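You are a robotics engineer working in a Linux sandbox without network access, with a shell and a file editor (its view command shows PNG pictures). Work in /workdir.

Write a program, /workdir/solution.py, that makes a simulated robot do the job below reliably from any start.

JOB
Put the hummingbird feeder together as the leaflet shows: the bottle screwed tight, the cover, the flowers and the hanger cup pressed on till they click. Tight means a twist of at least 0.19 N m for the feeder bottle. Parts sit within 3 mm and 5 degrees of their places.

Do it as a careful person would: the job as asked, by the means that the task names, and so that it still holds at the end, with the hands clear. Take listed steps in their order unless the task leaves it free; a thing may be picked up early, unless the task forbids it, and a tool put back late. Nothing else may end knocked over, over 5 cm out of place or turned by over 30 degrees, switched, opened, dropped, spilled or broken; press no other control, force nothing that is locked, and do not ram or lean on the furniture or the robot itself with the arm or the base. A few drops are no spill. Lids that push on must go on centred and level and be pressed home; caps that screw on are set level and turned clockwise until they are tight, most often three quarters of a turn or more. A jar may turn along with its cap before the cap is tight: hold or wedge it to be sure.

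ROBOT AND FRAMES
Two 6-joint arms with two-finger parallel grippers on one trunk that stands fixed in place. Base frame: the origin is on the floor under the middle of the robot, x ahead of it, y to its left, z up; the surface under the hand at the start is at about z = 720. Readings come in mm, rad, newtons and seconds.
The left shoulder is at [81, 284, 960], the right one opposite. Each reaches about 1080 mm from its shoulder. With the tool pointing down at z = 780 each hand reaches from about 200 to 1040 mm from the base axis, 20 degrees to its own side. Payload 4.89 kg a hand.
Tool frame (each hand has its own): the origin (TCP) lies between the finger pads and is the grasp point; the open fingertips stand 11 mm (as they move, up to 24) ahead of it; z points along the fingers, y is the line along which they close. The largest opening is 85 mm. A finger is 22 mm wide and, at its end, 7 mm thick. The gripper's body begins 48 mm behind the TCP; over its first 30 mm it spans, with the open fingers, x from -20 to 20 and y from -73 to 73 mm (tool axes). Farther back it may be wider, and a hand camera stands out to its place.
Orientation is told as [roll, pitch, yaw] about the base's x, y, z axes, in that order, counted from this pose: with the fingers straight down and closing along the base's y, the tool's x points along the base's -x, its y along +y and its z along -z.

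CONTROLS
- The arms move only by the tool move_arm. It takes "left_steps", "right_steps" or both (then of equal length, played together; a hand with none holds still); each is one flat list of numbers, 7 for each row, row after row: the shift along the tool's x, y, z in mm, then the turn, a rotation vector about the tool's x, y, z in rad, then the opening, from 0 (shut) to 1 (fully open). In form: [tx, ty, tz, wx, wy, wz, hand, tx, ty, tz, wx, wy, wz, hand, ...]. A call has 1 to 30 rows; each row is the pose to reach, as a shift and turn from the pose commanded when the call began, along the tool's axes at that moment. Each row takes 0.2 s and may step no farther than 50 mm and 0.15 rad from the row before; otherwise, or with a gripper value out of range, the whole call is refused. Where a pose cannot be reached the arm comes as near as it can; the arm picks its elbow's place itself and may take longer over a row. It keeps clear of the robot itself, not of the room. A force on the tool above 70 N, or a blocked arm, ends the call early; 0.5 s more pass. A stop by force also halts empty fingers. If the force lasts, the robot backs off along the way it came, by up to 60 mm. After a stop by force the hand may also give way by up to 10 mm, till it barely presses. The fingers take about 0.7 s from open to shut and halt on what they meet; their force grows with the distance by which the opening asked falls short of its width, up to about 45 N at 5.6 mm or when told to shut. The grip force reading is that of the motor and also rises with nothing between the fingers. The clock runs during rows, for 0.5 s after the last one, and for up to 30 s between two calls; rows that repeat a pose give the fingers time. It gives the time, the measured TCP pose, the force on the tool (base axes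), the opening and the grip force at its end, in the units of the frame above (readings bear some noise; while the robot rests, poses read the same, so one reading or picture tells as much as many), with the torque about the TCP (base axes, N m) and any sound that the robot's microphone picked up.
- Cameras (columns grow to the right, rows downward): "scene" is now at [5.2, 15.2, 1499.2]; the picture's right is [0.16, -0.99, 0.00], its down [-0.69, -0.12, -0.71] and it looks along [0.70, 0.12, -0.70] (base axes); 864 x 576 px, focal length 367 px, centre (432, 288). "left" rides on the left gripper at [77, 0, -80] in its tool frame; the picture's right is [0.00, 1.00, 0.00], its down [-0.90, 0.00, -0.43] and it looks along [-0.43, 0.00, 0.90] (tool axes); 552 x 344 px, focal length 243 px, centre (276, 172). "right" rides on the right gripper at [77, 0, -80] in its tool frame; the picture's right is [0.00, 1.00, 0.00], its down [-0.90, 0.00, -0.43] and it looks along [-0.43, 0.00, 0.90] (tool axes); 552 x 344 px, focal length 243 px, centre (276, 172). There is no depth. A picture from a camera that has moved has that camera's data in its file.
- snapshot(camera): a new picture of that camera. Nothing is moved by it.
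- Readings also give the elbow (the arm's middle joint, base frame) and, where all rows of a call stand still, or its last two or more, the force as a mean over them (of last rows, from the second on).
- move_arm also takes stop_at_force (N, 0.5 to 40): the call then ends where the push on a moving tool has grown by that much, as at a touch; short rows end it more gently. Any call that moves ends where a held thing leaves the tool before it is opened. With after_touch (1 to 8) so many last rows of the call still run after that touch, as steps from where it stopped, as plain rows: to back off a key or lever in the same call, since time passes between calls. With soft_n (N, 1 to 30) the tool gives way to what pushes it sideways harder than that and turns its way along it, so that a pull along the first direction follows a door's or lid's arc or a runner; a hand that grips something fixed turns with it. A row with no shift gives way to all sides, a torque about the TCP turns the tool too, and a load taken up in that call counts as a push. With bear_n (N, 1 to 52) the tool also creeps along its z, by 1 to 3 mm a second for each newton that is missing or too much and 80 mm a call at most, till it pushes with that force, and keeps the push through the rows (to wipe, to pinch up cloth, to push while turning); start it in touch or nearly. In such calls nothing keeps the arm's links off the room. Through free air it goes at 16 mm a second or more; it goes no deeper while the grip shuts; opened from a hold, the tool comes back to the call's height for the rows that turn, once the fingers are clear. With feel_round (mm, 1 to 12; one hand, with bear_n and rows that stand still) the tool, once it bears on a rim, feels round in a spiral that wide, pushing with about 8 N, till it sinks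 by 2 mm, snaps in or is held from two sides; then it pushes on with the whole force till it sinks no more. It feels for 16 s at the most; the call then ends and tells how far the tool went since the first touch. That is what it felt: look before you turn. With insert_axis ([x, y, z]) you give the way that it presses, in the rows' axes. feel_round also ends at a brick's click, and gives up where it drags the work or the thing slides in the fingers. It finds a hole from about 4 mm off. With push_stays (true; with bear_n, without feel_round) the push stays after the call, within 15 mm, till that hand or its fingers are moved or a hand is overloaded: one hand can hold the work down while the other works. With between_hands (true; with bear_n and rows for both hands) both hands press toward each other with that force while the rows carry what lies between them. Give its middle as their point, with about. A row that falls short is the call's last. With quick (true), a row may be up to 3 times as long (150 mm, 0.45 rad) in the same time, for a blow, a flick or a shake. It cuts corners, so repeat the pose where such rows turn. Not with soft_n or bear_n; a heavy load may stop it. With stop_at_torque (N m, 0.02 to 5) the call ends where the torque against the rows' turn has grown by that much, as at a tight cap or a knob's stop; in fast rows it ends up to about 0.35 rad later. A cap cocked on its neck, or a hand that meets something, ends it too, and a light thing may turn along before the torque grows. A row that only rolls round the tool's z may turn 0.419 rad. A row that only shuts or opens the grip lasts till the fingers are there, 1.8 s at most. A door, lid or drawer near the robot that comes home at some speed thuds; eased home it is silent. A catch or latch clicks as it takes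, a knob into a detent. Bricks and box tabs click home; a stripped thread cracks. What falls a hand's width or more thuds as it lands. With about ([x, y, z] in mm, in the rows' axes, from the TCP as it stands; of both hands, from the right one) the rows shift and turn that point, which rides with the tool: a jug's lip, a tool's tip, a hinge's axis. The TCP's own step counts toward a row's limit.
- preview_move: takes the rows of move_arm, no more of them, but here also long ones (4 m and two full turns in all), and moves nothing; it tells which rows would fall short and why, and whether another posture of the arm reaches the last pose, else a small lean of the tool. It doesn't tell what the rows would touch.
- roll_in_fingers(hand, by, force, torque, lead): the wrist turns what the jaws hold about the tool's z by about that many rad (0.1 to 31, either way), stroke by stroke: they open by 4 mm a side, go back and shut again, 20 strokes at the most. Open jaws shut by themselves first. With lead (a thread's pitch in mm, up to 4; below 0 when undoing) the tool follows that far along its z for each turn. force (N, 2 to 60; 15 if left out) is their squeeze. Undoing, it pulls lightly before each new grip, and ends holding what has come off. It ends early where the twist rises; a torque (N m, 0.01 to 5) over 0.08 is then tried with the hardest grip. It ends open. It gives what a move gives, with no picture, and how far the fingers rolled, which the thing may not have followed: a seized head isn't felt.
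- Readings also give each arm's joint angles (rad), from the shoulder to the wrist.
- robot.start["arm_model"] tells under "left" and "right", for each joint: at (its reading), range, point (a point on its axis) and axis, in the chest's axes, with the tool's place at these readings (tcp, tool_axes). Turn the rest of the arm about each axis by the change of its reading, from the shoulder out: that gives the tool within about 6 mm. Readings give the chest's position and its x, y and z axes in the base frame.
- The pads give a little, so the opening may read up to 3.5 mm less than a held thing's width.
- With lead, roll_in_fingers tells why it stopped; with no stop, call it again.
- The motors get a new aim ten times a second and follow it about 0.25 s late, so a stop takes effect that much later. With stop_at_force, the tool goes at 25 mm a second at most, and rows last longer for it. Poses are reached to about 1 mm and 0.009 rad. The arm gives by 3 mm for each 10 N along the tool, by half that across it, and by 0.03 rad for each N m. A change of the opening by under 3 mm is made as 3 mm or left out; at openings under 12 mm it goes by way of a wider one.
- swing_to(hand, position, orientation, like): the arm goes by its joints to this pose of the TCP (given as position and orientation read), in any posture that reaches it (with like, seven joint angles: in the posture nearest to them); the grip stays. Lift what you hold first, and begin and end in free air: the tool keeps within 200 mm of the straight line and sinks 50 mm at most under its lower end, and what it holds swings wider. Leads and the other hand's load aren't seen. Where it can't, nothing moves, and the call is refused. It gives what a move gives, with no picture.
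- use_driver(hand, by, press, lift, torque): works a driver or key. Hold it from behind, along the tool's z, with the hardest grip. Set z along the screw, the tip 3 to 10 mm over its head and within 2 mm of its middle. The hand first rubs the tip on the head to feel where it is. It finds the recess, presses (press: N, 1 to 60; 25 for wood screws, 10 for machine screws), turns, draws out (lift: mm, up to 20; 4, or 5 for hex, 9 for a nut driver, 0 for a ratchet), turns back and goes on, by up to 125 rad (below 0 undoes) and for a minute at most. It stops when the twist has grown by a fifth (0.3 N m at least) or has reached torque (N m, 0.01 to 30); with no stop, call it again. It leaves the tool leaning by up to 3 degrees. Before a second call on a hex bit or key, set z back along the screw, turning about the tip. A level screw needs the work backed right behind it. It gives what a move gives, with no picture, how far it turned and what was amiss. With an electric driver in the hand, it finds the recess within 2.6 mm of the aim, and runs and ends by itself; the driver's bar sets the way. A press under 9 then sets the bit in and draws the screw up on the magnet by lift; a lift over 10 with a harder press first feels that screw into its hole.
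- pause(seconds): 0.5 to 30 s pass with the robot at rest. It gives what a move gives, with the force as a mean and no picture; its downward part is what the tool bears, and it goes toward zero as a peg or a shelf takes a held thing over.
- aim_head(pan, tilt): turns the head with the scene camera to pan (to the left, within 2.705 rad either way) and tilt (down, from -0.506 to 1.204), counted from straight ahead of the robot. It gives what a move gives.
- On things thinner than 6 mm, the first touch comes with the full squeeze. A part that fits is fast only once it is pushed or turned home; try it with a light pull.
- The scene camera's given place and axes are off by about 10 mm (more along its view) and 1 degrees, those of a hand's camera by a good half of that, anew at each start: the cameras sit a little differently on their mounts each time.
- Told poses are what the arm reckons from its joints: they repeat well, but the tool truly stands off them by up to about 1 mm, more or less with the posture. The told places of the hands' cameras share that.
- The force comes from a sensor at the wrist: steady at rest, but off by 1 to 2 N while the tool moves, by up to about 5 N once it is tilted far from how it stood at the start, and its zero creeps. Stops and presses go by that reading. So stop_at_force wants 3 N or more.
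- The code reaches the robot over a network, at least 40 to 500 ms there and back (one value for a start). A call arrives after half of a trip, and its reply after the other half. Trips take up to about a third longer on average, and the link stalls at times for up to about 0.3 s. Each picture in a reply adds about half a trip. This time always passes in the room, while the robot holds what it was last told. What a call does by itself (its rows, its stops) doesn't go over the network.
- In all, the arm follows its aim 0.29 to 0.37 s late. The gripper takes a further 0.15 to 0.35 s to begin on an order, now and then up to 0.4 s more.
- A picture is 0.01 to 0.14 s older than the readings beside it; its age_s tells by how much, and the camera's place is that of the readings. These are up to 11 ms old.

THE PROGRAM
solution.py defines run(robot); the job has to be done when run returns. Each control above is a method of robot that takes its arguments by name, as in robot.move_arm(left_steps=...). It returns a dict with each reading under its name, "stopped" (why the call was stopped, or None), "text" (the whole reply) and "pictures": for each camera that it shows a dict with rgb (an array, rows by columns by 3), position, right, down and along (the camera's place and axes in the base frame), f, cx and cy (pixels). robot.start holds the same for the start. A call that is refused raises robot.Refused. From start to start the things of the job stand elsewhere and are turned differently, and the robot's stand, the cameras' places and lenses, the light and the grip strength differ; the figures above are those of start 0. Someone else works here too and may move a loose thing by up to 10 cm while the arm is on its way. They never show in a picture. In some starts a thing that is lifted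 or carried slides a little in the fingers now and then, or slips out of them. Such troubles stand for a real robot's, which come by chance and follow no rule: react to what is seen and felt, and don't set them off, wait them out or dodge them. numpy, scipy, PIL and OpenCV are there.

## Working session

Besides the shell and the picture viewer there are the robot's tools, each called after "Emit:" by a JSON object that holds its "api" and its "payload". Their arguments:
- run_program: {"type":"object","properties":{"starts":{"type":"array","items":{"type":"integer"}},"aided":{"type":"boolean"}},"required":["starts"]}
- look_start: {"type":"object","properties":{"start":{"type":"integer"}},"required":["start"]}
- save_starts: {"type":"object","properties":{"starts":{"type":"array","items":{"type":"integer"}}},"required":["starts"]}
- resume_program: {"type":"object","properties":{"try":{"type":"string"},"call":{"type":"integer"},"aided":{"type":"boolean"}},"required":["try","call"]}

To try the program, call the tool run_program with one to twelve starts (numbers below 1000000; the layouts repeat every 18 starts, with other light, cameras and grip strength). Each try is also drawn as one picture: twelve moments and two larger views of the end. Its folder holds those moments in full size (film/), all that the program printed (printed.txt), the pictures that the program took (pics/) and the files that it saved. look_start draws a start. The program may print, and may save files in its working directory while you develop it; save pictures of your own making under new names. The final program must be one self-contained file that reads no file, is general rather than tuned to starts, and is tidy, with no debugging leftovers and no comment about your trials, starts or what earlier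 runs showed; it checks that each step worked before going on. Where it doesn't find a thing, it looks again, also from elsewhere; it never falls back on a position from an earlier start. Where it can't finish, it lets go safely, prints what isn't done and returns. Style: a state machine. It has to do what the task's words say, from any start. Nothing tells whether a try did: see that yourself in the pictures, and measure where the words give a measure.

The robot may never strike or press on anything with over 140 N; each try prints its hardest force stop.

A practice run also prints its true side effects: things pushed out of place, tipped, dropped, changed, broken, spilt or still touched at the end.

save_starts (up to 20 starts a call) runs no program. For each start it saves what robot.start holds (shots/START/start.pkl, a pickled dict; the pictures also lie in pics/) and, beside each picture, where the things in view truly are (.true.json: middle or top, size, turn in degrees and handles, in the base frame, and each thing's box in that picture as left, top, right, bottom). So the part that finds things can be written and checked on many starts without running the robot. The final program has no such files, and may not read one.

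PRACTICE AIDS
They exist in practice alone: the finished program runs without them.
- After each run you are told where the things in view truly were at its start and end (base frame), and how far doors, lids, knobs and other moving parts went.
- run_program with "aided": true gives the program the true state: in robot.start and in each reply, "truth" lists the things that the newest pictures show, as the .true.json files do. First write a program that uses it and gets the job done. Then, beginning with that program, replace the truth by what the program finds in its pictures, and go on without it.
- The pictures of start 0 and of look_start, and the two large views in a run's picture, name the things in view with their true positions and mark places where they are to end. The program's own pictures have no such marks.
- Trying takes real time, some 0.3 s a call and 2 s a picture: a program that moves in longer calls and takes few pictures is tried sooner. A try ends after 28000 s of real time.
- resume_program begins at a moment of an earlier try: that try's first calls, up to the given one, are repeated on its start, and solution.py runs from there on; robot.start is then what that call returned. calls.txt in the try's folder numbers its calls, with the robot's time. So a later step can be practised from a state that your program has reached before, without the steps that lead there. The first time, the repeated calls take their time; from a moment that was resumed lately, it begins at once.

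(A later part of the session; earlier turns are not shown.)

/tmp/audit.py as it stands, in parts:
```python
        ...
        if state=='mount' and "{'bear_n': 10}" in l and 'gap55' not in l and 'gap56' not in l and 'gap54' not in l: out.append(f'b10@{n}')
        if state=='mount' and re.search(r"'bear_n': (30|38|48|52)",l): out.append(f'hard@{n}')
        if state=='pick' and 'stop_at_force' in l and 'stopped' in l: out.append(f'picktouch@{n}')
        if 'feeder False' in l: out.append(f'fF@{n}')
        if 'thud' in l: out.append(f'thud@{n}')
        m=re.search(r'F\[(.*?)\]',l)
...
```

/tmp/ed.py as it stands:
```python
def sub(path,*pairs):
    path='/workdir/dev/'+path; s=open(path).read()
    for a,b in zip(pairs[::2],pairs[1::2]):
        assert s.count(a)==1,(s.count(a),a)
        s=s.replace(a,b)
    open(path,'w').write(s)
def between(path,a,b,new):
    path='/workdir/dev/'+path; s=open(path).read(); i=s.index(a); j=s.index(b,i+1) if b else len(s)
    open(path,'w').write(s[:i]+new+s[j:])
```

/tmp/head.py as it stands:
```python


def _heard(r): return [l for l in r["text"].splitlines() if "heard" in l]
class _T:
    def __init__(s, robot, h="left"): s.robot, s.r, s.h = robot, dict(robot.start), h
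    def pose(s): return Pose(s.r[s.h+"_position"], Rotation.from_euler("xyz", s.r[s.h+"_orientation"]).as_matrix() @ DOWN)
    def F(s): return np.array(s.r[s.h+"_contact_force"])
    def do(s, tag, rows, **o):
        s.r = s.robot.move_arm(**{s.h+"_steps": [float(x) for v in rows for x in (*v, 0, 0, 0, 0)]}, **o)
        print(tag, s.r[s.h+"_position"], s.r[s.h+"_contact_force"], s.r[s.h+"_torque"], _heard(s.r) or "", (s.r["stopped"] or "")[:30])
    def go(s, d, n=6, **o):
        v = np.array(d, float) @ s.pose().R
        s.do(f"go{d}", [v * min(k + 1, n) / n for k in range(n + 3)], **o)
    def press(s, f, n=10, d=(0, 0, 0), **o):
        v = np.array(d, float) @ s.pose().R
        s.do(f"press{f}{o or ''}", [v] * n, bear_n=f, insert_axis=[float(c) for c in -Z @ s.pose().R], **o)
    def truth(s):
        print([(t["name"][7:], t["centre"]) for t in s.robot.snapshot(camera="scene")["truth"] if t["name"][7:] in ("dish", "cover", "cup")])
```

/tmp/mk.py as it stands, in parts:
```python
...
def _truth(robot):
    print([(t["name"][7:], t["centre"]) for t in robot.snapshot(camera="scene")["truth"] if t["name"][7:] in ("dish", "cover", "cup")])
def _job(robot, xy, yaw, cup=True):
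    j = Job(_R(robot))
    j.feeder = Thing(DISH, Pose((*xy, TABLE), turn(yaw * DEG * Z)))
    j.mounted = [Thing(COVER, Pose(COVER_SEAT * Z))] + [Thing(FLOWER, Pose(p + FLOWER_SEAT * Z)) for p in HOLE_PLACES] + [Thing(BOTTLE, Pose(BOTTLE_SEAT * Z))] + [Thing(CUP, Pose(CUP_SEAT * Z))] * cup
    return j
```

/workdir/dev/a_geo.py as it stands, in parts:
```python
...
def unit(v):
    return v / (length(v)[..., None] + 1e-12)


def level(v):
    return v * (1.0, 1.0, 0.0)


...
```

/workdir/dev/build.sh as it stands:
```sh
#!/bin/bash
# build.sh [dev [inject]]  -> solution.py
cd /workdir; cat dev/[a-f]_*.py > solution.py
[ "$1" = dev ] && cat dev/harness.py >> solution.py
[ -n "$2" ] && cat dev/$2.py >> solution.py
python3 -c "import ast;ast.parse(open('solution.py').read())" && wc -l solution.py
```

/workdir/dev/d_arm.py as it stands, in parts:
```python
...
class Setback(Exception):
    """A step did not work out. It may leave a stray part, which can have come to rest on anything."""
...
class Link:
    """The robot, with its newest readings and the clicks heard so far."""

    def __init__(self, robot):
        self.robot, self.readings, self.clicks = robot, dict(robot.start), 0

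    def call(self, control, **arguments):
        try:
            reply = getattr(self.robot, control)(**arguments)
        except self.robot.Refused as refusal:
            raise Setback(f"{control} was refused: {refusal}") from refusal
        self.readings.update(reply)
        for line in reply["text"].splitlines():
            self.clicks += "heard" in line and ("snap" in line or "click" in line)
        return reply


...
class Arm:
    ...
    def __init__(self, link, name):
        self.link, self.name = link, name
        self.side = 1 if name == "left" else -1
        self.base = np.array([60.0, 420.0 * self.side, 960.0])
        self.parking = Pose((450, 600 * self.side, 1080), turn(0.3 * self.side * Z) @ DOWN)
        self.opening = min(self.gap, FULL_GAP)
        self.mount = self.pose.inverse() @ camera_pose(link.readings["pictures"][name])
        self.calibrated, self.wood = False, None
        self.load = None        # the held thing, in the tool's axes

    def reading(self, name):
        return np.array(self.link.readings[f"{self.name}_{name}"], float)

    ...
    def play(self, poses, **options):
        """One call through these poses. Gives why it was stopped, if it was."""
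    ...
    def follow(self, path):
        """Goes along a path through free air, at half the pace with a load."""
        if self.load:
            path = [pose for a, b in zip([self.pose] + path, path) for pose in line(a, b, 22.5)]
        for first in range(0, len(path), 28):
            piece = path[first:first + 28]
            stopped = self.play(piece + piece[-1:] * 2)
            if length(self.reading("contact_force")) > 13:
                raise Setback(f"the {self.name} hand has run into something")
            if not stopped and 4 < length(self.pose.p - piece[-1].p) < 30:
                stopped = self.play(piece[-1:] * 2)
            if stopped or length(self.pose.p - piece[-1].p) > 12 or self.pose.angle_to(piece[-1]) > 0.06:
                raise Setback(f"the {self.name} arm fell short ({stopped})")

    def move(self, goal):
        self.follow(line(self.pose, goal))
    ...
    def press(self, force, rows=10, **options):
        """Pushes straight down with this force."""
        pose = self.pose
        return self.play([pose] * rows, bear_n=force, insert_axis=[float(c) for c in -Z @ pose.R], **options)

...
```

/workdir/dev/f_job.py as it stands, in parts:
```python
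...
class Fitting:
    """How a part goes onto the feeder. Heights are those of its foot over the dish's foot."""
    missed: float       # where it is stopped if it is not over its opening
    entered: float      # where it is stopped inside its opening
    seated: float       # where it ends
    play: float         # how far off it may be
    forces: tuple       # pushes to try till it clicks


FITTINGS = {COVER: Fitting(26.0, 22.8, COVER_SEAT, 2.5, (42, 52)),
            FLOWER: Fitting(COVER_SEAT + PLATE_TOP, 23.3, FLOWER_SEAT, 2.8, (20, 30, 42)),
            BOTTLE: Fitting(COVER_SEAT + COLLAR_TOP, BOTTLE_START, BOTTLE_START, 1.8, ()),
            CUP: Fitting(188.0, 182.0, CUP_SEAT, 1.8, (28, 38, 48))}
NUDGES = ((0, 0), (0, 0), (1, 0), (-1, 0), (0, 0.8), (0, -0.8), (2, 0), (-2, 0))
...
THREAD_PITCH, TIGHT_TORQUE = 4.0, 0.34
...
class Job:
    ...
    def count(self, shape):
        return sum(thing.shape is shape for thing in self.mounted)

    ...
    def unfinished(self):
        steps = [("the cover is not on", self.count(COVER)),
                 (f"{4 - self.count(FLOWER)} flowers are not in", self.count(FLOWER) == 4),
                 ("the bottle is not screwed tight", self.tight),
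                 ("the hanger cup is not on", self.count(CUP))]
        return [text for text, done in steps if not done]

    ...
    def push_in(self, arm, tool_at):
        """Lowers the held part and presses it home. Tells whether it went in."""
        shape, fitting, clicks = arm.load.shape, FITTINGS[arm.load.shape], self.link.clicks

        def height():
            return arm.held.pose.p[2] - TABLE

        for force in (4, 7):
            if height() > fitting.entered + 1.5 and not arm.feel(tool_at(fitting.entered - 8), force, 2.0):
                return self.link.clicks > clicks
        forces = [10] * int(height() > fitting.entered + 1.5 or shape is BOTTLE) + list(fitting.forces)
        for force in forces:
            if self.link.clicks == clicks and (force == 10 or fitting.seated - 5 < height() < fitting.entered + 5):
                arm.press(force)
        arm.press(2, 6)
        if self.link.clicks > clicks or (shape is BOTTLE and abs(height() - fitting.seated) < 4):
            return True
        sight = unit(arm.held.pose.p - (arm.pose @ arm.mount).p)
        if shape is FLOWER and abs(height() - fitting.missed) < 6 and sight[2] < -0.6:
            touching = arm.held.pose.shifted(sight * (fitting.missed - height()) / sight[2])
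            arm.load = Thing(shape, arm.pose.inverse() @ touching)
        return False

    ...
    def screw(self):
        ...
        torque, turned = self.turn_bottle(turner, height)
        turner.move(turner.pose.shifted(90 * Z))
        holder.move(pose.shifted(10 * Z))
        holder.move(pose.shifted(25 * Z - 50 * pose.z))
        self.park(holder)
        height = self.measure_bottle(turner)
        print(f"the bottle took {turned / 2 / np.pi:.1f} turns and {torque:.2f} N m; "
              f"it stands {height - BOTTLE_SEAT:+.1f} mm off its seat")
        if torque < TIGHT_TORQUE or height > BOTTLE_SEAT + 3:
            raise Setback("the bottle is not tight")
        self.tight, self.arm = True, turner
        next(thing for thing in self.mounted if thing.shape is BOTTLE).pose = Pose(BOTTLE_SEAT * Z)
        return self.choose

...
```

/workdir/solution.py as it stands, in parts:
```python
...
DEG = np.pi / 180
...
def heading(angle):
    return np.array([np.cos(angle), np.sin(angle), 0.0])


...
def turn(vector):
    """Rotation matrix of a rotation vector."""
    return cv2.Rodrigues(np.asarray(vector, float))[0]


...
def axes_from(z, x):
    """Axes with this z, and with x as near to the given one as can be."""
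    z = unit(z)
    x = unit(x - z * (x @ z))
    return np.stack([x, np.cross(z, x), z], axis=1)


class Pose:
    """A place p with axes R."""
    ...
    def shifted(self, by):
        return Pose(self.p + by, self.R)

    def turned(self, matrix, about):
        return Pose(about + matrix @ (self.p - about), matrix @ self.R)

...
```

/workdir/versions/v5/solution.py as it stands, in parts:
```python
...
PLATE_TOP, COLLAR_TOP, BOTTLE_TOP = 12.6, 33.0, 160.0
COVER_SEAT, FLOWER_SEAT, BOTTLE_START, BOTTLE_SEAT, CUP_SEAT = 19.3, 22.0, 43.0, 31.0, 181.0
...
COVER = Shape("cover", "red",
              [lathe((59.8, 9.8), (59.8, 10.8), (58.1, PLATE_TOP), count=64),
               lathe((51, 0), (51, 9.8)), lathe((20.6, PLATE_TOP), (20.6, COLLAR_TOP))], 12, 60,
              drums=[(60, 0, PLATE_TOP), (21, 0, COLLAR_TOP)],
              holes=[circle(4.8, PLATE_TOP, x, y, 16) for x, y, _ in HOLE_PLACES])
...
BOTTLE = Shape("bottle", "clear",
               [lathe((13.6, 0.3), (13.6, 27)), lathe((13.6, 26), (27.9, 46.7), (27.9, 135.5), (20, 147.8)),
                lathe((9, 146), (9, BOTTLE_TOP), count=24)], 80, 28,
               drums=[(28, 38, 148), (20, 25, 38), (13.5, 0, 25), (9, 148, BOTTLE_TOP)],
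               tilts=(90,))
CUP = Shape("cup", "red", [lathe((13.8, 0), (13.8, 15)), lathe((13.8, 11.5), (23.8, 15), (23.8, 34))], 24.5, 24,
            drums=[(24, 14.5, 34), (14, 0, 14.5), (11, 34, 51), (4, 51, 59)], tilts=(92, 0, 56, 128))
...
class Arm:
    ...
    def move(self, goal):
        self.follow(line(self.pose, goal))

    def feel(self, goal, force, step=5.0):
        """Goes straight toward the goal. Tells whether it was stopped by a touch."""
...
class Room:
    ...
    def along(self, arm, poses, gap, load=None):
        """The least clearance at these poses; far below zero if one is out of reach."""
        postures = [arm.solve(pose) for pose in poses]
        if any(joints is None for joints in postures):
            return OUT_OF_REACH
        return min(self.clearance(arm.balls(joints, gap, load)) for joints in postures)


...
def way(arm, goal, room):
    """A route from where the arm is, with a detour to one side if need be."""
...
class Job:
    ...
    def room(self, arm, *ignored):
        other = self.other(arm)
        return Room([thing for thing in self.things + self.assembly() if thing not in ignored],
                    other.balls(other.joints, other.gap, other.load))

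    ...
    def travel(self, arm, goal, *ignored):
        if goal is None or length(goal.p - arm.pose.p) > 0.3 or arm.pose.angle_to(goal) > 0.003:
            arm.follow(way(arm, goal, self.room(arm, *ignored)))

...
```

Emit:
{"api": "resume_program", "payload": {"try": "030_start3007", "call": 256}}

```text
start 3007: the program ran to its end; ended at 585 s after 3 calls; force stops 0; side effects: hf moat is still touched; picture: runs/038_start3007/film.png
truly, at the start (base frame, mm): feeder dish middle [723.0, 312.0, 733.0], turned -47.0 degrees; feeder cover middle [956.0, 282.0, 736.0], turned 78.0 degrees; feeder flower middle [657.0, 18.0, 732.0], turned 119.0 degrees; feeder flower middle [852.0, -332.0, 732.0], turned 161.0 degrees; feeder flower middle [703.0, -181.0, 732.0], turned 139.0 degrees; feeder flower middle [926.0, -310.0, 732.0], turned -144.0 degrees; feeder bottle middle [957.0, 37.0, 748.0], turned -23.0 degrees; hanger cup middle [891.0, 513.0, 744.0], turned 153.0 degrees; flower block middle [825.0, -165.0, 729.0], turned -90.0 degrees
truly, at the end (base frame, mm): feeder dish middle [661.0, 158.0, 733.0], turned -63.0 degrees; feeder cover middle [661.0, 158.0, 755.0], turned 57.0 degrees; feeder flower middle [702.0, 166.0, 754.0], turned 147.0 degrees; feeder flower middle [670.0, 118.0, 754.0], turned -111.0 degrees; feeder flower middle [621.0, 149.0, 754.0], turned 147.0 degrees; feeder flower middle [653.0, 198.0, 754.0], turned -66.0 degrees; feeder bottle middle [662.0, 158.0, 831.0], turned -98.0 degrees; hanger cup middle [662.0, 158.0, 931.0], turned 89.0 degrees; flower block middle [825.0, -165.0, 729.0], turned -90.0 degrees
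5.5/0.32/661.5 5.1/0.35/661.8['heard: pop']
```

Emit:
{"api": "resume_program", "payload": {"try": "030_start3015", "call": 253}}

```text
start 3015: the program ran to its end; ended at 684 s after 4 calls; force stops 0; side effects: hf moat is still touched; picture: runs/039_start3015/film.png
truly, at the start (base frame, mm): feeder dish middle [845.0, 159.0, 733.0], turned -80.0 degrees; feeder cover middle [851.0, 348.0, 736.0], turned -92.0 degrees; feeder flower middle [659.0, 111.0, 732.0], turned -91.0 degrees; feeder flower middle [630.0, 60.0, 732.0], turned 135.0 degrees; feeder flower middle [864.0, -193.0, 732.0], turned 96.0 degrees; feeder flower middle [599.0, -71.0, 732.0], turned 35.0 degrees; feeder bottle middle [801.0, -92.0, 748.0], turned 17.0 degrees; hanger cup middle [702.0, 512.0, 744.0], turned 172.0 degrees; flower block middle [725.0, -65.0, 729.0], turned -90.0 degrees; bottle block middle [860.0, -20.0, 732.0], turned -90.0 degrees
truly, at the end (base frame, mm): feeder dish middle [662.0, 259.0, 733.0], turned -59.0 degrees; feeder cover middle [662.0, 259.0, 755.0], turned -89.0 degrees; feeder flower middle [691.0, 230.0, 754.0], turned -112.0 degrees; feeder flower middle [633.0, 287.0, 754.0], turned 129.0 degrees; feeder flower middle [691.0, 288.0, 754.0], turned 147.0 degrees; feeder flower middle [633.0, 229.0, 754.0], turned 61.0 degrees; feeder bottle middle [662.0, 259.0, 831.0], turned -93.0 degrees; hanger cup middle [662.0, 259.0, 931.0], turned 90.0 degrees; flower block middle [725.0, -65.0, 729.0], turned -90.0 degrees; bottle block middle [860.0, -20.0, 732.0], turned -90.0 degrees
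6.5/0.27/661.6 6.6/0.22/661.9 6.9/0.16/662.2['heard: pop']
```

Emit:
{"api": "resume_program", "payload": {"try": "030_start3023", "call": 257}}

```text
start 3023: the program ran to its end; ended at 606 s after 5 calls; force stops 0; side effects: hf moat is still touched; picture: runs/040_start3023/film.png
truly, at the start (base frame, mm): feeder dish middle [880.0, 195.0, 733.0], turned 92.0 degrees; feeder cover middle [751.0, 414.0, 736.0], turned -47.0 degrees; feeder flower middle [582.0, 51.0, 732.0], turned -157.0 degrees; feeder flower middle [730.0, 158.0, 732.0], turned 157.0 degrees; feeder flower middle [724.0, 30.0, 732.0], turned 168.0 degrees; feeder flower middle [815.0, 71.0, 732.0], turned -27.0 degrees; feeder bottle middle [991.0, 15.0, 748.0], turned 5.0 degrees; hanger cup middle [766.0, 575.0, 744.0], turned -49.0 degrees; flower block middle [775.0, -65.0, 729.0], turned -90.0 degrees; bottle block middle [910.0, -20.0, 732.0], turned -90.0 degrees
truly, at the end (base frame, mm): feeder dish middle [622.0, -103.0, 733.0], turned 79.0 degrees; feeder cover middle [622.0, -103.0, 756.0], turned -72.0 degrees; feeder flower middle [659.0, -122.0, 754.0], turned -153.0 degrees; feeder flower middle [586.0, -85.0, 754.0], turned 147.0 degrees; feeder flower middle [604.0, -140.0, 754.0], turned -153.0 degrees; feeder flower middle [641.0, -66.0, 754.0], turned -99.0 degrees; feeder bottle middle [623.0, -103.0, 831.0], turned 71.0 degrees; hanger cup middle [623.0, -103.0, 931.0], turned 90.0 degrees; flower block middle [775.0, -65.0, 729.0], turned -90.0 degrees; bottle block middle [910.0, -20.0, 732.0], turned -90.0 degrees
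3.0/0.52/622.3 5.7/0.55/622.6 5.7/0.45/622.8 9.1/0.46/623.1['heard: pop']
```

```bash
cd /workdir; cat dev/a_geo.py /tmp/head.py > solution.py; cat >> solution.py <<'E'
def run(robot):
    import builtins
    h = "left" if 50 < robot.start["left_finger_gap"] < 60 else "right" if 50 < robot.start["right_finger_gap"] < 60 else None
    globals()["print"] = lambda *a: None
    out = []
    if h:
        t = _T(robot, h)
        d = unit(level(-t.F()))
        for k in range(14):
            t.go(0.6 * d, 1)
            out.append(f"{t.F().round(1).tolist()}{t.r[h+'_torque']}{_heard(t.r) or ''}")
            if _heard(t.r): break
    else:
        t = _T(robot, "left" if robot.start["left_finger_gap"] < 1 else "right")
        for f in (24, 30, 36, 44, 52):
            t.press(f, 6)
            out.append(f"{t.F().round(1).tolist()}{_heard(t.r) or ''}")
            if _heard(t.r): break
    builtins.print(" ".join(out))
E
grep push_stays runs/030_start3007/trace.txt | cut -c1-20; awk '/push_stays/{c=1} c&&/bottle took/{exit} c' runs/030_start3007/trace.txt | grep "gap5[0-9]" | tail -1 | cut -c1-120
```

```text
190 t405.3 move_arm 
227 t519.2 move_arm right n3 {} p[662.4, 157.4, 876.2] F[-3.5, -3.5, 0.0] Tz0.36 gap55.1  
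```

Emit:
{"api": "resume_program", "payload": {"try": "030_start3007", "call": 227}}

```text
start 3007: the program ran to its end; ended at 540 s after 14 calls; force stops 0; side effects: hf cover is still touched; hf bottle is still touched; picture: runs/041_start3007/film.png
truly, at the start (base frame, mm): feeder dish middle [723.0, 312.0, 733.0], turned -47.0 degrees; feeder cover middle [956.0, 282.0, 736.0], turned 78.0 degrees; feeder flower middle [657.0, 18.0, 732.0], turned 119.0 degrees; feeder flower middle [852.0, -332.0, 732.0], turned 161.0 degrees; feeder flower middle [703.0, -181.0, 732.0], turned 139.0 degrees; feeder flower middle [926.0, -310.0, 732.0], turned -144.0 degrees; feeder bottle middle [957.0, 37.0, 748.0], turned -23.0 degrees; hanger cup middle [891.0, 513.0, 744.0], turned 153.0 degrees; flower block middle [825.0, -165.0, 729.0], turned -90.0 degrees
truly, at the end (base frame, mm): feeder dish middle [664.0, 158.0, 734.0], turned -62.0 degrees; feeder cover middle [665.0, 159.0, 757.0], turned 58.0 degrees; feeder flower middle [705.0, 168.0, 755.0], turned 148.0 degrees; feeder flower middle [674.0, 119.0, 756.0], turned -110.0 degrees; feeder flower middle [625.0, 149.0, 756.0], turned 148.0 degrees; feeder flower middle [656.0, 198.0, 754.0], turned -66.0 degrees; feeder bottle middle [665.0, 160.0, 832.0], turned -97.0 degrees; hanger cup middle [891.0, 513.0, 744.0], turned 153.0 degrees; flower block middle [825.0, -165.0, 729.0], turned -90.0 degrees; bottle block middle [960.0, -120.0, 732.0], turned -90.0 degrees
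[-3.2, -3.2, 0.2][-0.04, -0.07, 0.34] [-3.7, -3.1, 0.0][-0.12, -0.11, 0.35] [-5.5, -4.1, 0.1][-0.08, -0.08, 0.36] [-5.6, -5.3, 0.2][-0.15, -0.06, 0.35] [-5.5, -4.8, -0.3][-0.2, -0.06, 0.35] [-6.9, -5.1, 0.9][-0.21, -0.03, 0.34] [-6.9, -5.3, 1.1][-0.13, -0.1, 0.34] [-7.5, -5.9, 0.1][-0.23, 0.07, 0.35] [-8.9, -6.9, 1.8][-0.28, 0.07, 0.36] [-8.5, -6.7, 1.7][-0.29, 0.1, 0.35] [-9.4, -6.8, 2.4][-0.36, 0.02, 0.35] [-8.9, -6.6, 2.5][-0.37, 0.06, 0.33] [-11.2, -6.7, 3.1][-0.45, 0.02, 0.35] [-10.7, -7.3, 2.8][-0.43, 0.08, 0.32]
```

Emit:
{"api": "resume_program", "payload": {"try": "030_start3007", "call": 190}}

```text
start 3007: the program ran to its end; ended at 415 s after 5 calls; force stops 0; side effects: hf cover is still touched; picture: runs/042_start3007/film.png
truly, at the start (base frame, mm): feeder dish middle [723.0, 312.0, 733.0], turned -47.0 degrees; feeder cover middle [956.0, 282.0, 736.0], turned 78.0 degrees; feeder flower middle [657.0, 18.0, 732.0], turned 119.0 degrees; feeder flower middle [852.0, -332.0, 732.0], turned 161.0 degrees; feeder flower middle [703.0, -181.0, 732.0], turned 139.0 degrees; feeder flower middle [926.0, -310.0, 732.0], turned -144.0 degrees; feeder bottle middle [957.0, 37.0, 748.0], turned -23.0 degrees; hanger cup middle [891.0, 513.0, 744.0], turned 153.0 degrees; flower block middle [825.0, -165.0, 729.0], turned -90.0 degrees
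truly, at the end (base frame, mm): feeder dish middle [662.0, 158.0, 733.0], turned -60.0 degrees; feeder cover middle [662.0, 158.0, 756.0], turned 59.0 degrees; feeder flower middle [702.0, 169.0, 754.0], turned 150.0 degrees; feeder flower middle [672.0, 119.0, 754.0], turned -108.0 degrees; feeder flower middle [622.0, 148.0, 754.0], turned 149.0 degrees; feeder flower middle [652.0, 198.0, 754.0], turned -64.0 degrees; feeder bottle middle [662.0, 159.0, 843.0], turned -99.0 degrees; hanger cup middle [891.0, 513.0, 744.0], turned 153.0 degrees; flower block middle [825.0, -165.0, 729.0], turned -90.0 degrees
[-2.2, -2.3, 23.8] [-2.5, -2.1, 28.0] [-3.3, -2.3, 35.1] [-4.1, -2.1, 44.6] [-4.6, -2.0, 51.5]
```

```bash
cd /workdir && cat dev/[a-f]_*.py /tmp/mk.py > solution.py; cat >> solution.py <<'E'
def run(robot):
    j = _job(robot, (706, 250), 49.2)
    left, right = j.arms
    left.opening = 0
    p0 = left.pose
    left.move(p0.shifted(40 * Z)); left.move(p0.shifted(90 * Z))
    p1 = p0.turned(turn(0.6 * DEG * -Y), p0.p).shifted(-1.5 * X)
    left.move(p1.shifted(9 * Z)); _truth(robot)
    best = None
    for k in range(4):
        outward = heading((49.2 + 45 + 90 * k) * DEG)
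        R = axes_from(-outward * np.sin(40 * DEG) - Z * np.cos(40 * DEG), -Z)
        pose = Pose(j.feeder.pose.p + 51 * outward + (COVER_SEAT + PLATE_TOP + 9) * Z - R @ (11, 0, 24), R)
        c = j.room(right).along(right, [pose.shifted(12 * Z), pose.shifted(25 * Z - 50 * pose.z)], 0)
        print(k, round(c, 1))
        if best is None or c > best[0]: best = c, pose
    pose = best[1]
    right.opening = 0
    j.travel(right, pose.shifted(25 * Z - 50 * pose.z)); right.move(pose.shifted(10 * Z)); right.feel(pose.shifted(-6 * Z), 3, 2.0)
    right.press(3, push_stays=True); _truth(robot)
    left.feel(p1.shifted(-3 * Z), 6, 1.0); _truth(robot)
    for f in (20, 42): left.press(f, soft_n=1.5)
    left.press(2, 6); _truth(robot)
    right.press(45); right.press(2, 6)
    right.move(pose.shifted(10 * Z)); left.move(left.pose.shifted(6 * Z)); _truth(robot)
E
```

```text
(no output)
```

Emit:
{"api": "resume_program", "payload": {"try": "030_start3022", "call": 277, "aided": true}}

```text
start 3022: the program ran to its end; ended at 679 s after 23 calls; force stops 0; side effects: hf moat is still touched; picture: runs/043_start3022/film.png
truly, at the start (base frame, mm): feeder dish middle [704.0, 251.0, 733.0], turned 96.0 degrees; feeder cover middle [747.0, 497.0, 736.0], turned -91.0 degrees; feeder flower middle [802.0, 126.0, 732.0], turned -92.0 degrees; feeder flower middle [888.0, 182.0, 732.0], turned -15.0 degrees; feeder flower middle [660.0, -60.0, 732.0], turned 146.0 degrees; feeder flower middle [525.0, 154.0, 732.0], turned -144.0 degrees; feeder bottle middle [1017.0, 65.0, 748.0], turned 9.0 degrees; hanger cup middle [814.0, 612.0, 744.0], turned -13.0 degrees; flower block middle [725.0, -15.0, 729.0], turned -90.0 degrees; bottle block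 middle [860.0, 30.0, 732.0], turned -90.0 degrees
truly, at the end (base frame, mm): feeder dish middle [702.0, 249.0, 733.0], turned 94.0 degrees; feeder cover middle [701.0, 249.0, 761.0], turned -86.0 degrees; feeder flower middle [733.0, 222.0, 759.0], turned -97.0 degrees; feeder flower middle [728.0, 280.0, 759.0], turned 19.0 degrees; feeder flower middle [675.0, 218.0, 760.0], turned -170.0 degrees; feeder flower middle [670.0, 276.0, 760.0], turned -140.0 degrees; feeder bottle middle [703.0, 249.0, 836.0], turned 64.0 degrees; hanger cup middle [705.0, 250.0, 936.0], turned -90.0 degrees; flower block middle [725.0, -15.0, 729.0], turned -90.0 degrees; bottle block middle [860.0, 30.0, 732.0], turned -90.0 degrees; leaflet middle [1085.0, 401.0, 853.0], turned -90.0 degrees
[('dish', [705.0, 250.0, 733.0]), ('cover', [705.0, 249.0, 765.0]), ('cup', [705.0, 250.0, 940.0])]
0 -999.0
1 6.4
2 -33.7
3 -999.0
right {'stop_at_force': 3} [648.4, 246.1, 783.9] [-0.6, 0.4, 1.1] 
right {'bear_n': 3, 'push_stays': True} [648.8, 246.2, 783.0] [-0.4, -0.1, 3.0] 
[('dish', [705.0, 250.0, 733.0]), ('cover', [706.0, 249.0, 763.0]), ('cup', [705.0, 250.0, 939.0])]
left {'stop_at_force': 6} [705.7, 245.8, 931.9] [-0.7, 0.0, 1.1] 
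[('dish', [706.0, 248.0, 733.0]), ('cover', [706.0, 249.0, 757.0]), ('cup', [706.0, 249.0, 932.0])]
left {'bear_n': 20, 'soft_n': 1.5} [705.9, 244.9, 930.7] [-0.5, 0.1, 18.5] 
left {'bear_n': 42, 'soft_n': 1.5} [705.9, 244.8, 930.6] [-0.3, 1.1, 39.1] 
left {'bear_n': 2} [705.5, 246.0, 930.8] [2.0, -1.5, 1.5] 
[('dish', [706.0, 249.0, 733.0]), ('cover', [706.0, 249.0, 756.0]), ('cup', [705.0, 249.0, 931.0])]
right {'bear_n': 45} [647.2, 246.7, 775.3] [-7.7, -8.2, 44.0] 
right {'bear_n': 2} [648.6, 245.8, 775.7] [-1.3, 0.4, 0.5] 
[('dish', [702.0, 249.0, 733.0]), ('cover', [701.0, 249.0, 761.0]), ('cup', [704.0, 250.0, 936.0])]
```

```bash
cd /workdir && python3 - <<'E'
exec(open('/tmp/ed.py').read())
sub('d_arm.py',
'''    """The robot, with its newest readings and the clicks heard so far."""
''','''    """The robot, with its newest readings, and how often a catch was heard to click in or to pop out."""
''',
'''        self.robot, self.readings, self.clicks = robot, dict(robot.start), 0
''','''        self.robot, self.readings = robot, dict(robot.start)
        self.clicks = self.pops = 0
''',
'''        for line in reply["text"].splitlines():
            self.clicks += "heard" in line and ("snap" in line or "click" in line)
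''','''        sounds = " ".join(row for row in reply["text"].splitlines() if "heard" in row)
        self.clicks += sounds.count("snap") + sounds.count("click")
        self.pops += sounds.count("pop")
''',
'''        self.load = None        # the held thing, in the tool's axes
''','''        self.load = None        # the held thing, in the tool's axes
        self.idle_push = 0.0    # what the force sensor last read upward in free air
''',
'''                raise Setback(f"the {self.name} arm fell short ({stopped})")
''','''                raise Setback(f"the {self.name} arm fell short ({stopped})")
        self.idle_push = np.clip(self.reading("contact_force")[2], -5, 5)
''',
'''        pose = self.pose
        return self.play([pose] * rows, bear_n=force, insert_axis''','''        pose, push = self.pose, float(np.clip(force + self.idle_push, 1, 52))
        return self.play([pose] * rows, bear_n=push, insert_axis''')
sub('f_job.py',
'''    forces: tuple       # pushes to try till it clicks
''','''    forces: tuple       # pushes to try till it clicks
    manner: dict = field(default_factory=dict)      # how the hand presses
''',
'''FITTINGS = {COVER''','''# On top of the bottle, a push to the side would lever the cover out: there the hand gives way.
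FITTINGS = {COVER''',
'''1.8, (28, 38, 48))}''','''1.8, (10, 18, 26, 33, 40, 48), {"soft_n": 1.5})}''',
'''        steps = [("the cover is not on", self.count(COVER)),
''','''        all_caught = self.link.clicks - self.link.pops >= len(self.mounted) - self.count(BOTTLE)
        steps = [("the cover is not on", self.count(COVER)),
''',
'''                 ("the hanger cup is not on", self.count(CUP))]
''','''                 ("the hanger cup is not on", self.count(CUP)),
                 ("a part has popped out of its catch", all_caught or not self.link.pops)]
''',
'''                arm.press(force)
        arm.press(2, 6)
        if self.link.clicks > clicks or (shape''','''                arm.press(force, **fitting.manner)
        arm.press(2, 6, **fitting.manner)
        if self.link.clicks > clicks or (shape''',
'''                arm.press(force)
        arm.press(2, 6)
        if self.link.clicks > clicks or abs(''','''                arm.press(force, **fitting.manner)
        arm.press(2, 6, **fitting.manner)
        if self.link.clicks > clicks or abs(''')
E
dev/build.sh dev; awk 'length>120{print FILENAME": "FNR}' dev/[a-f]_*.py; grep -n "def push_in" -A24 dev/f_job.py; grep -h "heard" runs/030_start3022/pics/*.json 2>/dev/null | head -2
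```

```text
2160 solution.py
532:    def push_in(self, arm, tool_at):
533-        """Lowers the held part and presses it home. Tells whether it went in."""
534-        shape, fitting, clicks = arm.load.shape, FITTINGS[arm.load.shape], self.link.clicks
535-
536-        def height():
537-            return arm.held.pose.p[2] - TABLE
538-
539-        for force in (4, 7):
540-            if height() > fitting.entered + 1.5 and not arm.feel(tool_at(fitting.entered - 8), force, 2.0):
541-                return self.link.clicks > clicks
542-        forces = [10] * int(height() > fitting.entered + 1.5 or shape is BOTTLE) + list(fitting.forces)
543-        for force in forces:
544-            if self.link.clicks == clicks and (force == 10 or fitting.seated - 5 < height() < fitting.entered + 5):
545-                arm.press(force, **fitting.manner)
546-        arm.press(2, 6, **fitting.manner)
547-        if self.link.clicks > clicks or (shape is BOTTLE and abs(height() - fitting.seated) < 4):
548-            return True
549-        sight = unit(arm.held.pose.p - (arm.pose @ arm.mount).p)
550-        if shape is FLOWER and abs(height() - fitting.missed) < 6 and sight[2] < -0.6:
551-            touching = arm.held.pose.shifted(sight * (fitting.missed - height()) / sight[2])
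552-            arm.load = Thing(shape, arm.pose.inverse() @ touching)
553-        return False
554-
555-    def mount(self):
556-        """Brings the held part into its opening and presses it till it clicks."""
```

```bash
cd /workdir && python3 - <<'E'
exec(open('/tmp/ed.py').read())
sub('f_job.py','(10, 18, 26, 33, 40, 48)','(15, 23, 31, 39, 48)')
E
grep -h "bottle took" runs/02[6-9]*/printed.txt runs/030*/printed.txt | sed 's/.*took \([0-9.]*\) turns.*stands \(.*\) mm.*/\2(\1)/' | sort -g | tr '\n' ' '; echo; grep -n "bottle took" -B3 runs/030_start3011/trace.txt | cut -c1-160; sed -n 1,145p dev/b_shapes.py | sed -n 15,78p
```

```text
-1.2(3.0) -0.8(3.0) -0.8(3.0) -0.7(3.0) -0.7(3.0) -0.7(3.0) -0.6(3.0) -0.4(3.0) -0.4(3.0) -0.3(3.0) -0.3(3.0) -0.3(3.0) -0.3(3.0) -0.3(3.0) -0.3(3.0) -0.2(3.0) -0.2(3.0) -0.1(3.0) -0.1(3.0) -0.1(3.0) -0.1(3.0) +0.0(3.0) -0.0(3.0) -0.0(3.0) +0.1(3.0) +0.1(3.0) +0.1(3.0) +0.2(3.0) +0.2(3.0) +0.2(3.0) +0.2(3.0) +0.3(3.0) +0.3(3.0) +0.4(3.0) +0.4(3.0) +0.5(3.0) +0.6(3.0) +0.6(3.0) +0.6(3.0) +0.6(3.0) +0.6(3.0) +0.6(3.0) +0.7(3.0) +0.8(3.0) +0.8(3.0) +1.0(3.0) +1.1(3.0) +1.1(3.0) +1.4(3.0) +1.5(3.0) +1.6(3.0) +1.9(3.0) +2.2(3.0) +2.4(3.0) 
279-230 t516.8 move_arm left n22 {} p[448.2, 599.7, 1079.2] F[0.2, 0.0, 0.8] Tz0.0 gap0.0  
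280-231 t519.5 move_arm right n8 {} p[581.9, -61.9, 982.4] F[0.5, 0.8, -0.5] Tz0.0 gap85.2  
281-   # pic 51 feeder True dish [579. -63. 733.] tilt0.0 s0.00 ERR[-0.5 -0.2  0. ] truetilt0 yaw-29.1 
282:   # PRINT the bottle took 3.0 turns and 0.36 N m; it stands +2.2 mm off its seat


@dataclass(eq=False)
class Shape:
    """A kind of thing, in its own axes: z is its axis, and z = 0 its foot."""
    name: str
    tint: str                                   # which colour map shows it
    solids: list                                # convex point sets that give its outline
    middle: float                               # z of the point that it is located by
    radius: float                               # half its width
    drums: list = field(default_factory=list)   # (radius, z0, z1): the room it takes
    boxes: list = field(default_factory=list)   # (pose, half sizes): the room it takes
    tilts: tuple = (0,)                         # degrees: the tilts at which it rests on the table,
    yaws: tuple = tuple(range(0, 360, 15))      # where its axis may point when it lies,
    spins: tuple = (0,)                         # and the turns about its axis that look different
    holes: list = field(default_factory=list)   # rims of dark holes
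    rings: list = field(default_factory=list)   # thin parts whose outer edge shows from near by
    flowers: list = field(default_factory=list)     # poses of flowers that sit on it
    count: int = 1


HOLE_PLACES = [41.0 * heading(a) for a in np.arange(4) * 90 * DEG]
PLATE_TOP, COLLAR_TOP, BOTTLE_TOP = 12.6, 33.0, 160.0
COVER_SEAT, FLOWER_SEAT, BOTTLE_START, BOTTLE_SEAT, CUP_SEAT = 19.3, 22.0, 43.0, 31.0, 181.0
RING_RADIUS, RING_Z = 79.8, 18.5

DISH = Shape("dish", "red", [lathe((55, 0), (57.3, 3.5), (58.2, 26), count=64)], 13, 57,
             drums=[(58, 0, 26), (83, 15, 21)],
             rings=[lathe(*((RING_RADIUS + 2.4 * np.cos(a), RING_Z + 2.4 * np.sin(a)) for a in (-1, -0.5, 0, 0.5, 1)),
                          count=64)])
COVER = Shape("cover", "red",
              [lathe((59.8, 9.8), (59.8, 10.8), (58.1, PLATE_TOP), count=64),
               lathe((51, 0), (51, 9.8)), lathe((20.6, PLATE_TOP), (20.6, COLLAR_TOP))], 12, 60,
              drums=[(60, 0, PLATE_TOP), (21, 0, COLLAR_TOP)],
              holes=[circle(4.8, PLATE_TOP, x, y, 16) for x, y, _ in HOLE_PLACES])
FLOWER = Shape("flower", "yellow",
               [lathe((6.7, 21.7), (6.9, 22.8), (6.7, 24), x=x, y=y, count=20)
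                for x, y, _ in (8.7 * heading(a) for a in np.arange(5) * 72 * DEG)]
               + [lathe((8.05, 10.3), (8.05, 22), count=20), lathe((1.3, 0.2), (4.15, 3), (4.15, 11), count=16)],
               22.6, 15,
               drums=[(15.2, 21.3, 24), (8, 10, 22), (4, 0, 10)],
               tilts=(0, 62.5, 180), spins=(0, 18, 36, 54), count=4)
BOTTLE = Shape("bottle", "clear",
               [lathe((13.6, 0.3), (13.6, 27)), lathe((13.6, 26), (27.9, 46.7), (27.9, 135.5), (20, 147.8)),
                lathe((9, 146), (9, BOTTLE_TOP), count=24)], 80, 28,
               drums=[(28, 38, 148), (20, 25, 38), (13.5, 0, 25), (9, 148, BOTTLE_TOP)],
               tilts=(90,))
CUP = Shape("cup", "red", [lathe((13.8, 0), (13.8, 15)), lathe((13.8, 11.5), (23.8, 15), (23.8, 34))], 24.5, 24,
            drums=[(24, 14.5, 34), (14, 0, 14.5), (11, 34, 51), (4, 51, 59)], tilts=(92, 0, 56, 128))
RACK = Shape("flower block", "dark", [corners((-100, 100), (-25, 25), (0, 18))], 18, 100,
             boxes=[(Pose(9 * Z), (100, 25, 9))],
             holes=[circle(5, 18, x, 0, 16) for x in (-75, -25, 25, 75)])
BLOCK = Shape("bottle block", "dark", [corners((-35, 35), (-35, 35), (0, 24))], 24, 35,
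              boxes=[(Pose(12 * Z), (35, 35, 12))], holes=[circle(15, 24, count=32)])
LEAFLET = Shape("leaflet", "white", [corners([0], np.linspace(-210, 210, 8), np.linspace(0, 306, 8))], 153, 120,
                boxes=[(Pose((90, 0, 123)), (90, 210, 183))], tilts=(30,),
                yaws=tuple(np.arange(-45, 46, 7.5)))
OPEN_PADS = Shape("open pads", "black",
                  [np.vstack([corners((-11, 11), ys, [-27])]
                             + [corners(np.array([-1, 1]) * (5.2 + 5.8 * np.cos(a)), ys, [5.4 + 5.8 * np.sin(a)])
                                for a in np.arange(4) * 30 * DEG]) for ys in ((-49.4, -42.9), (42.9, 49.4))], 0, 50)
LOOSE = (COVER, CUP, BOTTLE, FLOWER, RACK, BLOCK)
```

```bash
cd /workdir && python3 - <<'E'
exec(open('/tmp/ed.py').read())
sub('f_job.py',
'''        if torque < TIGHT_TORQUE or height > BOTTLE_SEAT + 3:
''','''        whole_thread = THREAD_PITCH * turned / 2 / np.pi > BOTTLE_START - BOTTLE_SEAT - 1
        if torque < TIGHT_TORQUE or height > BOTTLE_SEAT + (6 if whole_thread else 3):
''')
sub('../../tmp/audit.py',"        if 'thud' in l:","        if 'pop' in l: out.append(f'POP@{n}')\n        if 'thud' in l:",
"""(30|38|48|52)",l)""","""(3[6-9]|4[5-9]|5\\d)",l)""")
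E
dev/build.sh dev; awk 'length>120{print FILENAME": "FNR}' dev/[a-f]_*.py; python3 dev/sim.py "[0,7]" | cut -c1-100
```

```text
2161 solution.py
0 ok  cpu8 rows1052 at[580  20] lays:di low:[]  bo:x580 h186 L472 risk53 cu:x580 h267 L573 risk92
7 ok  cpu8 rows969 at[715 197] lays:fl low:[]  bo:x715 h186 L559 risk15 cu:x656 h266 L868 risk122
```

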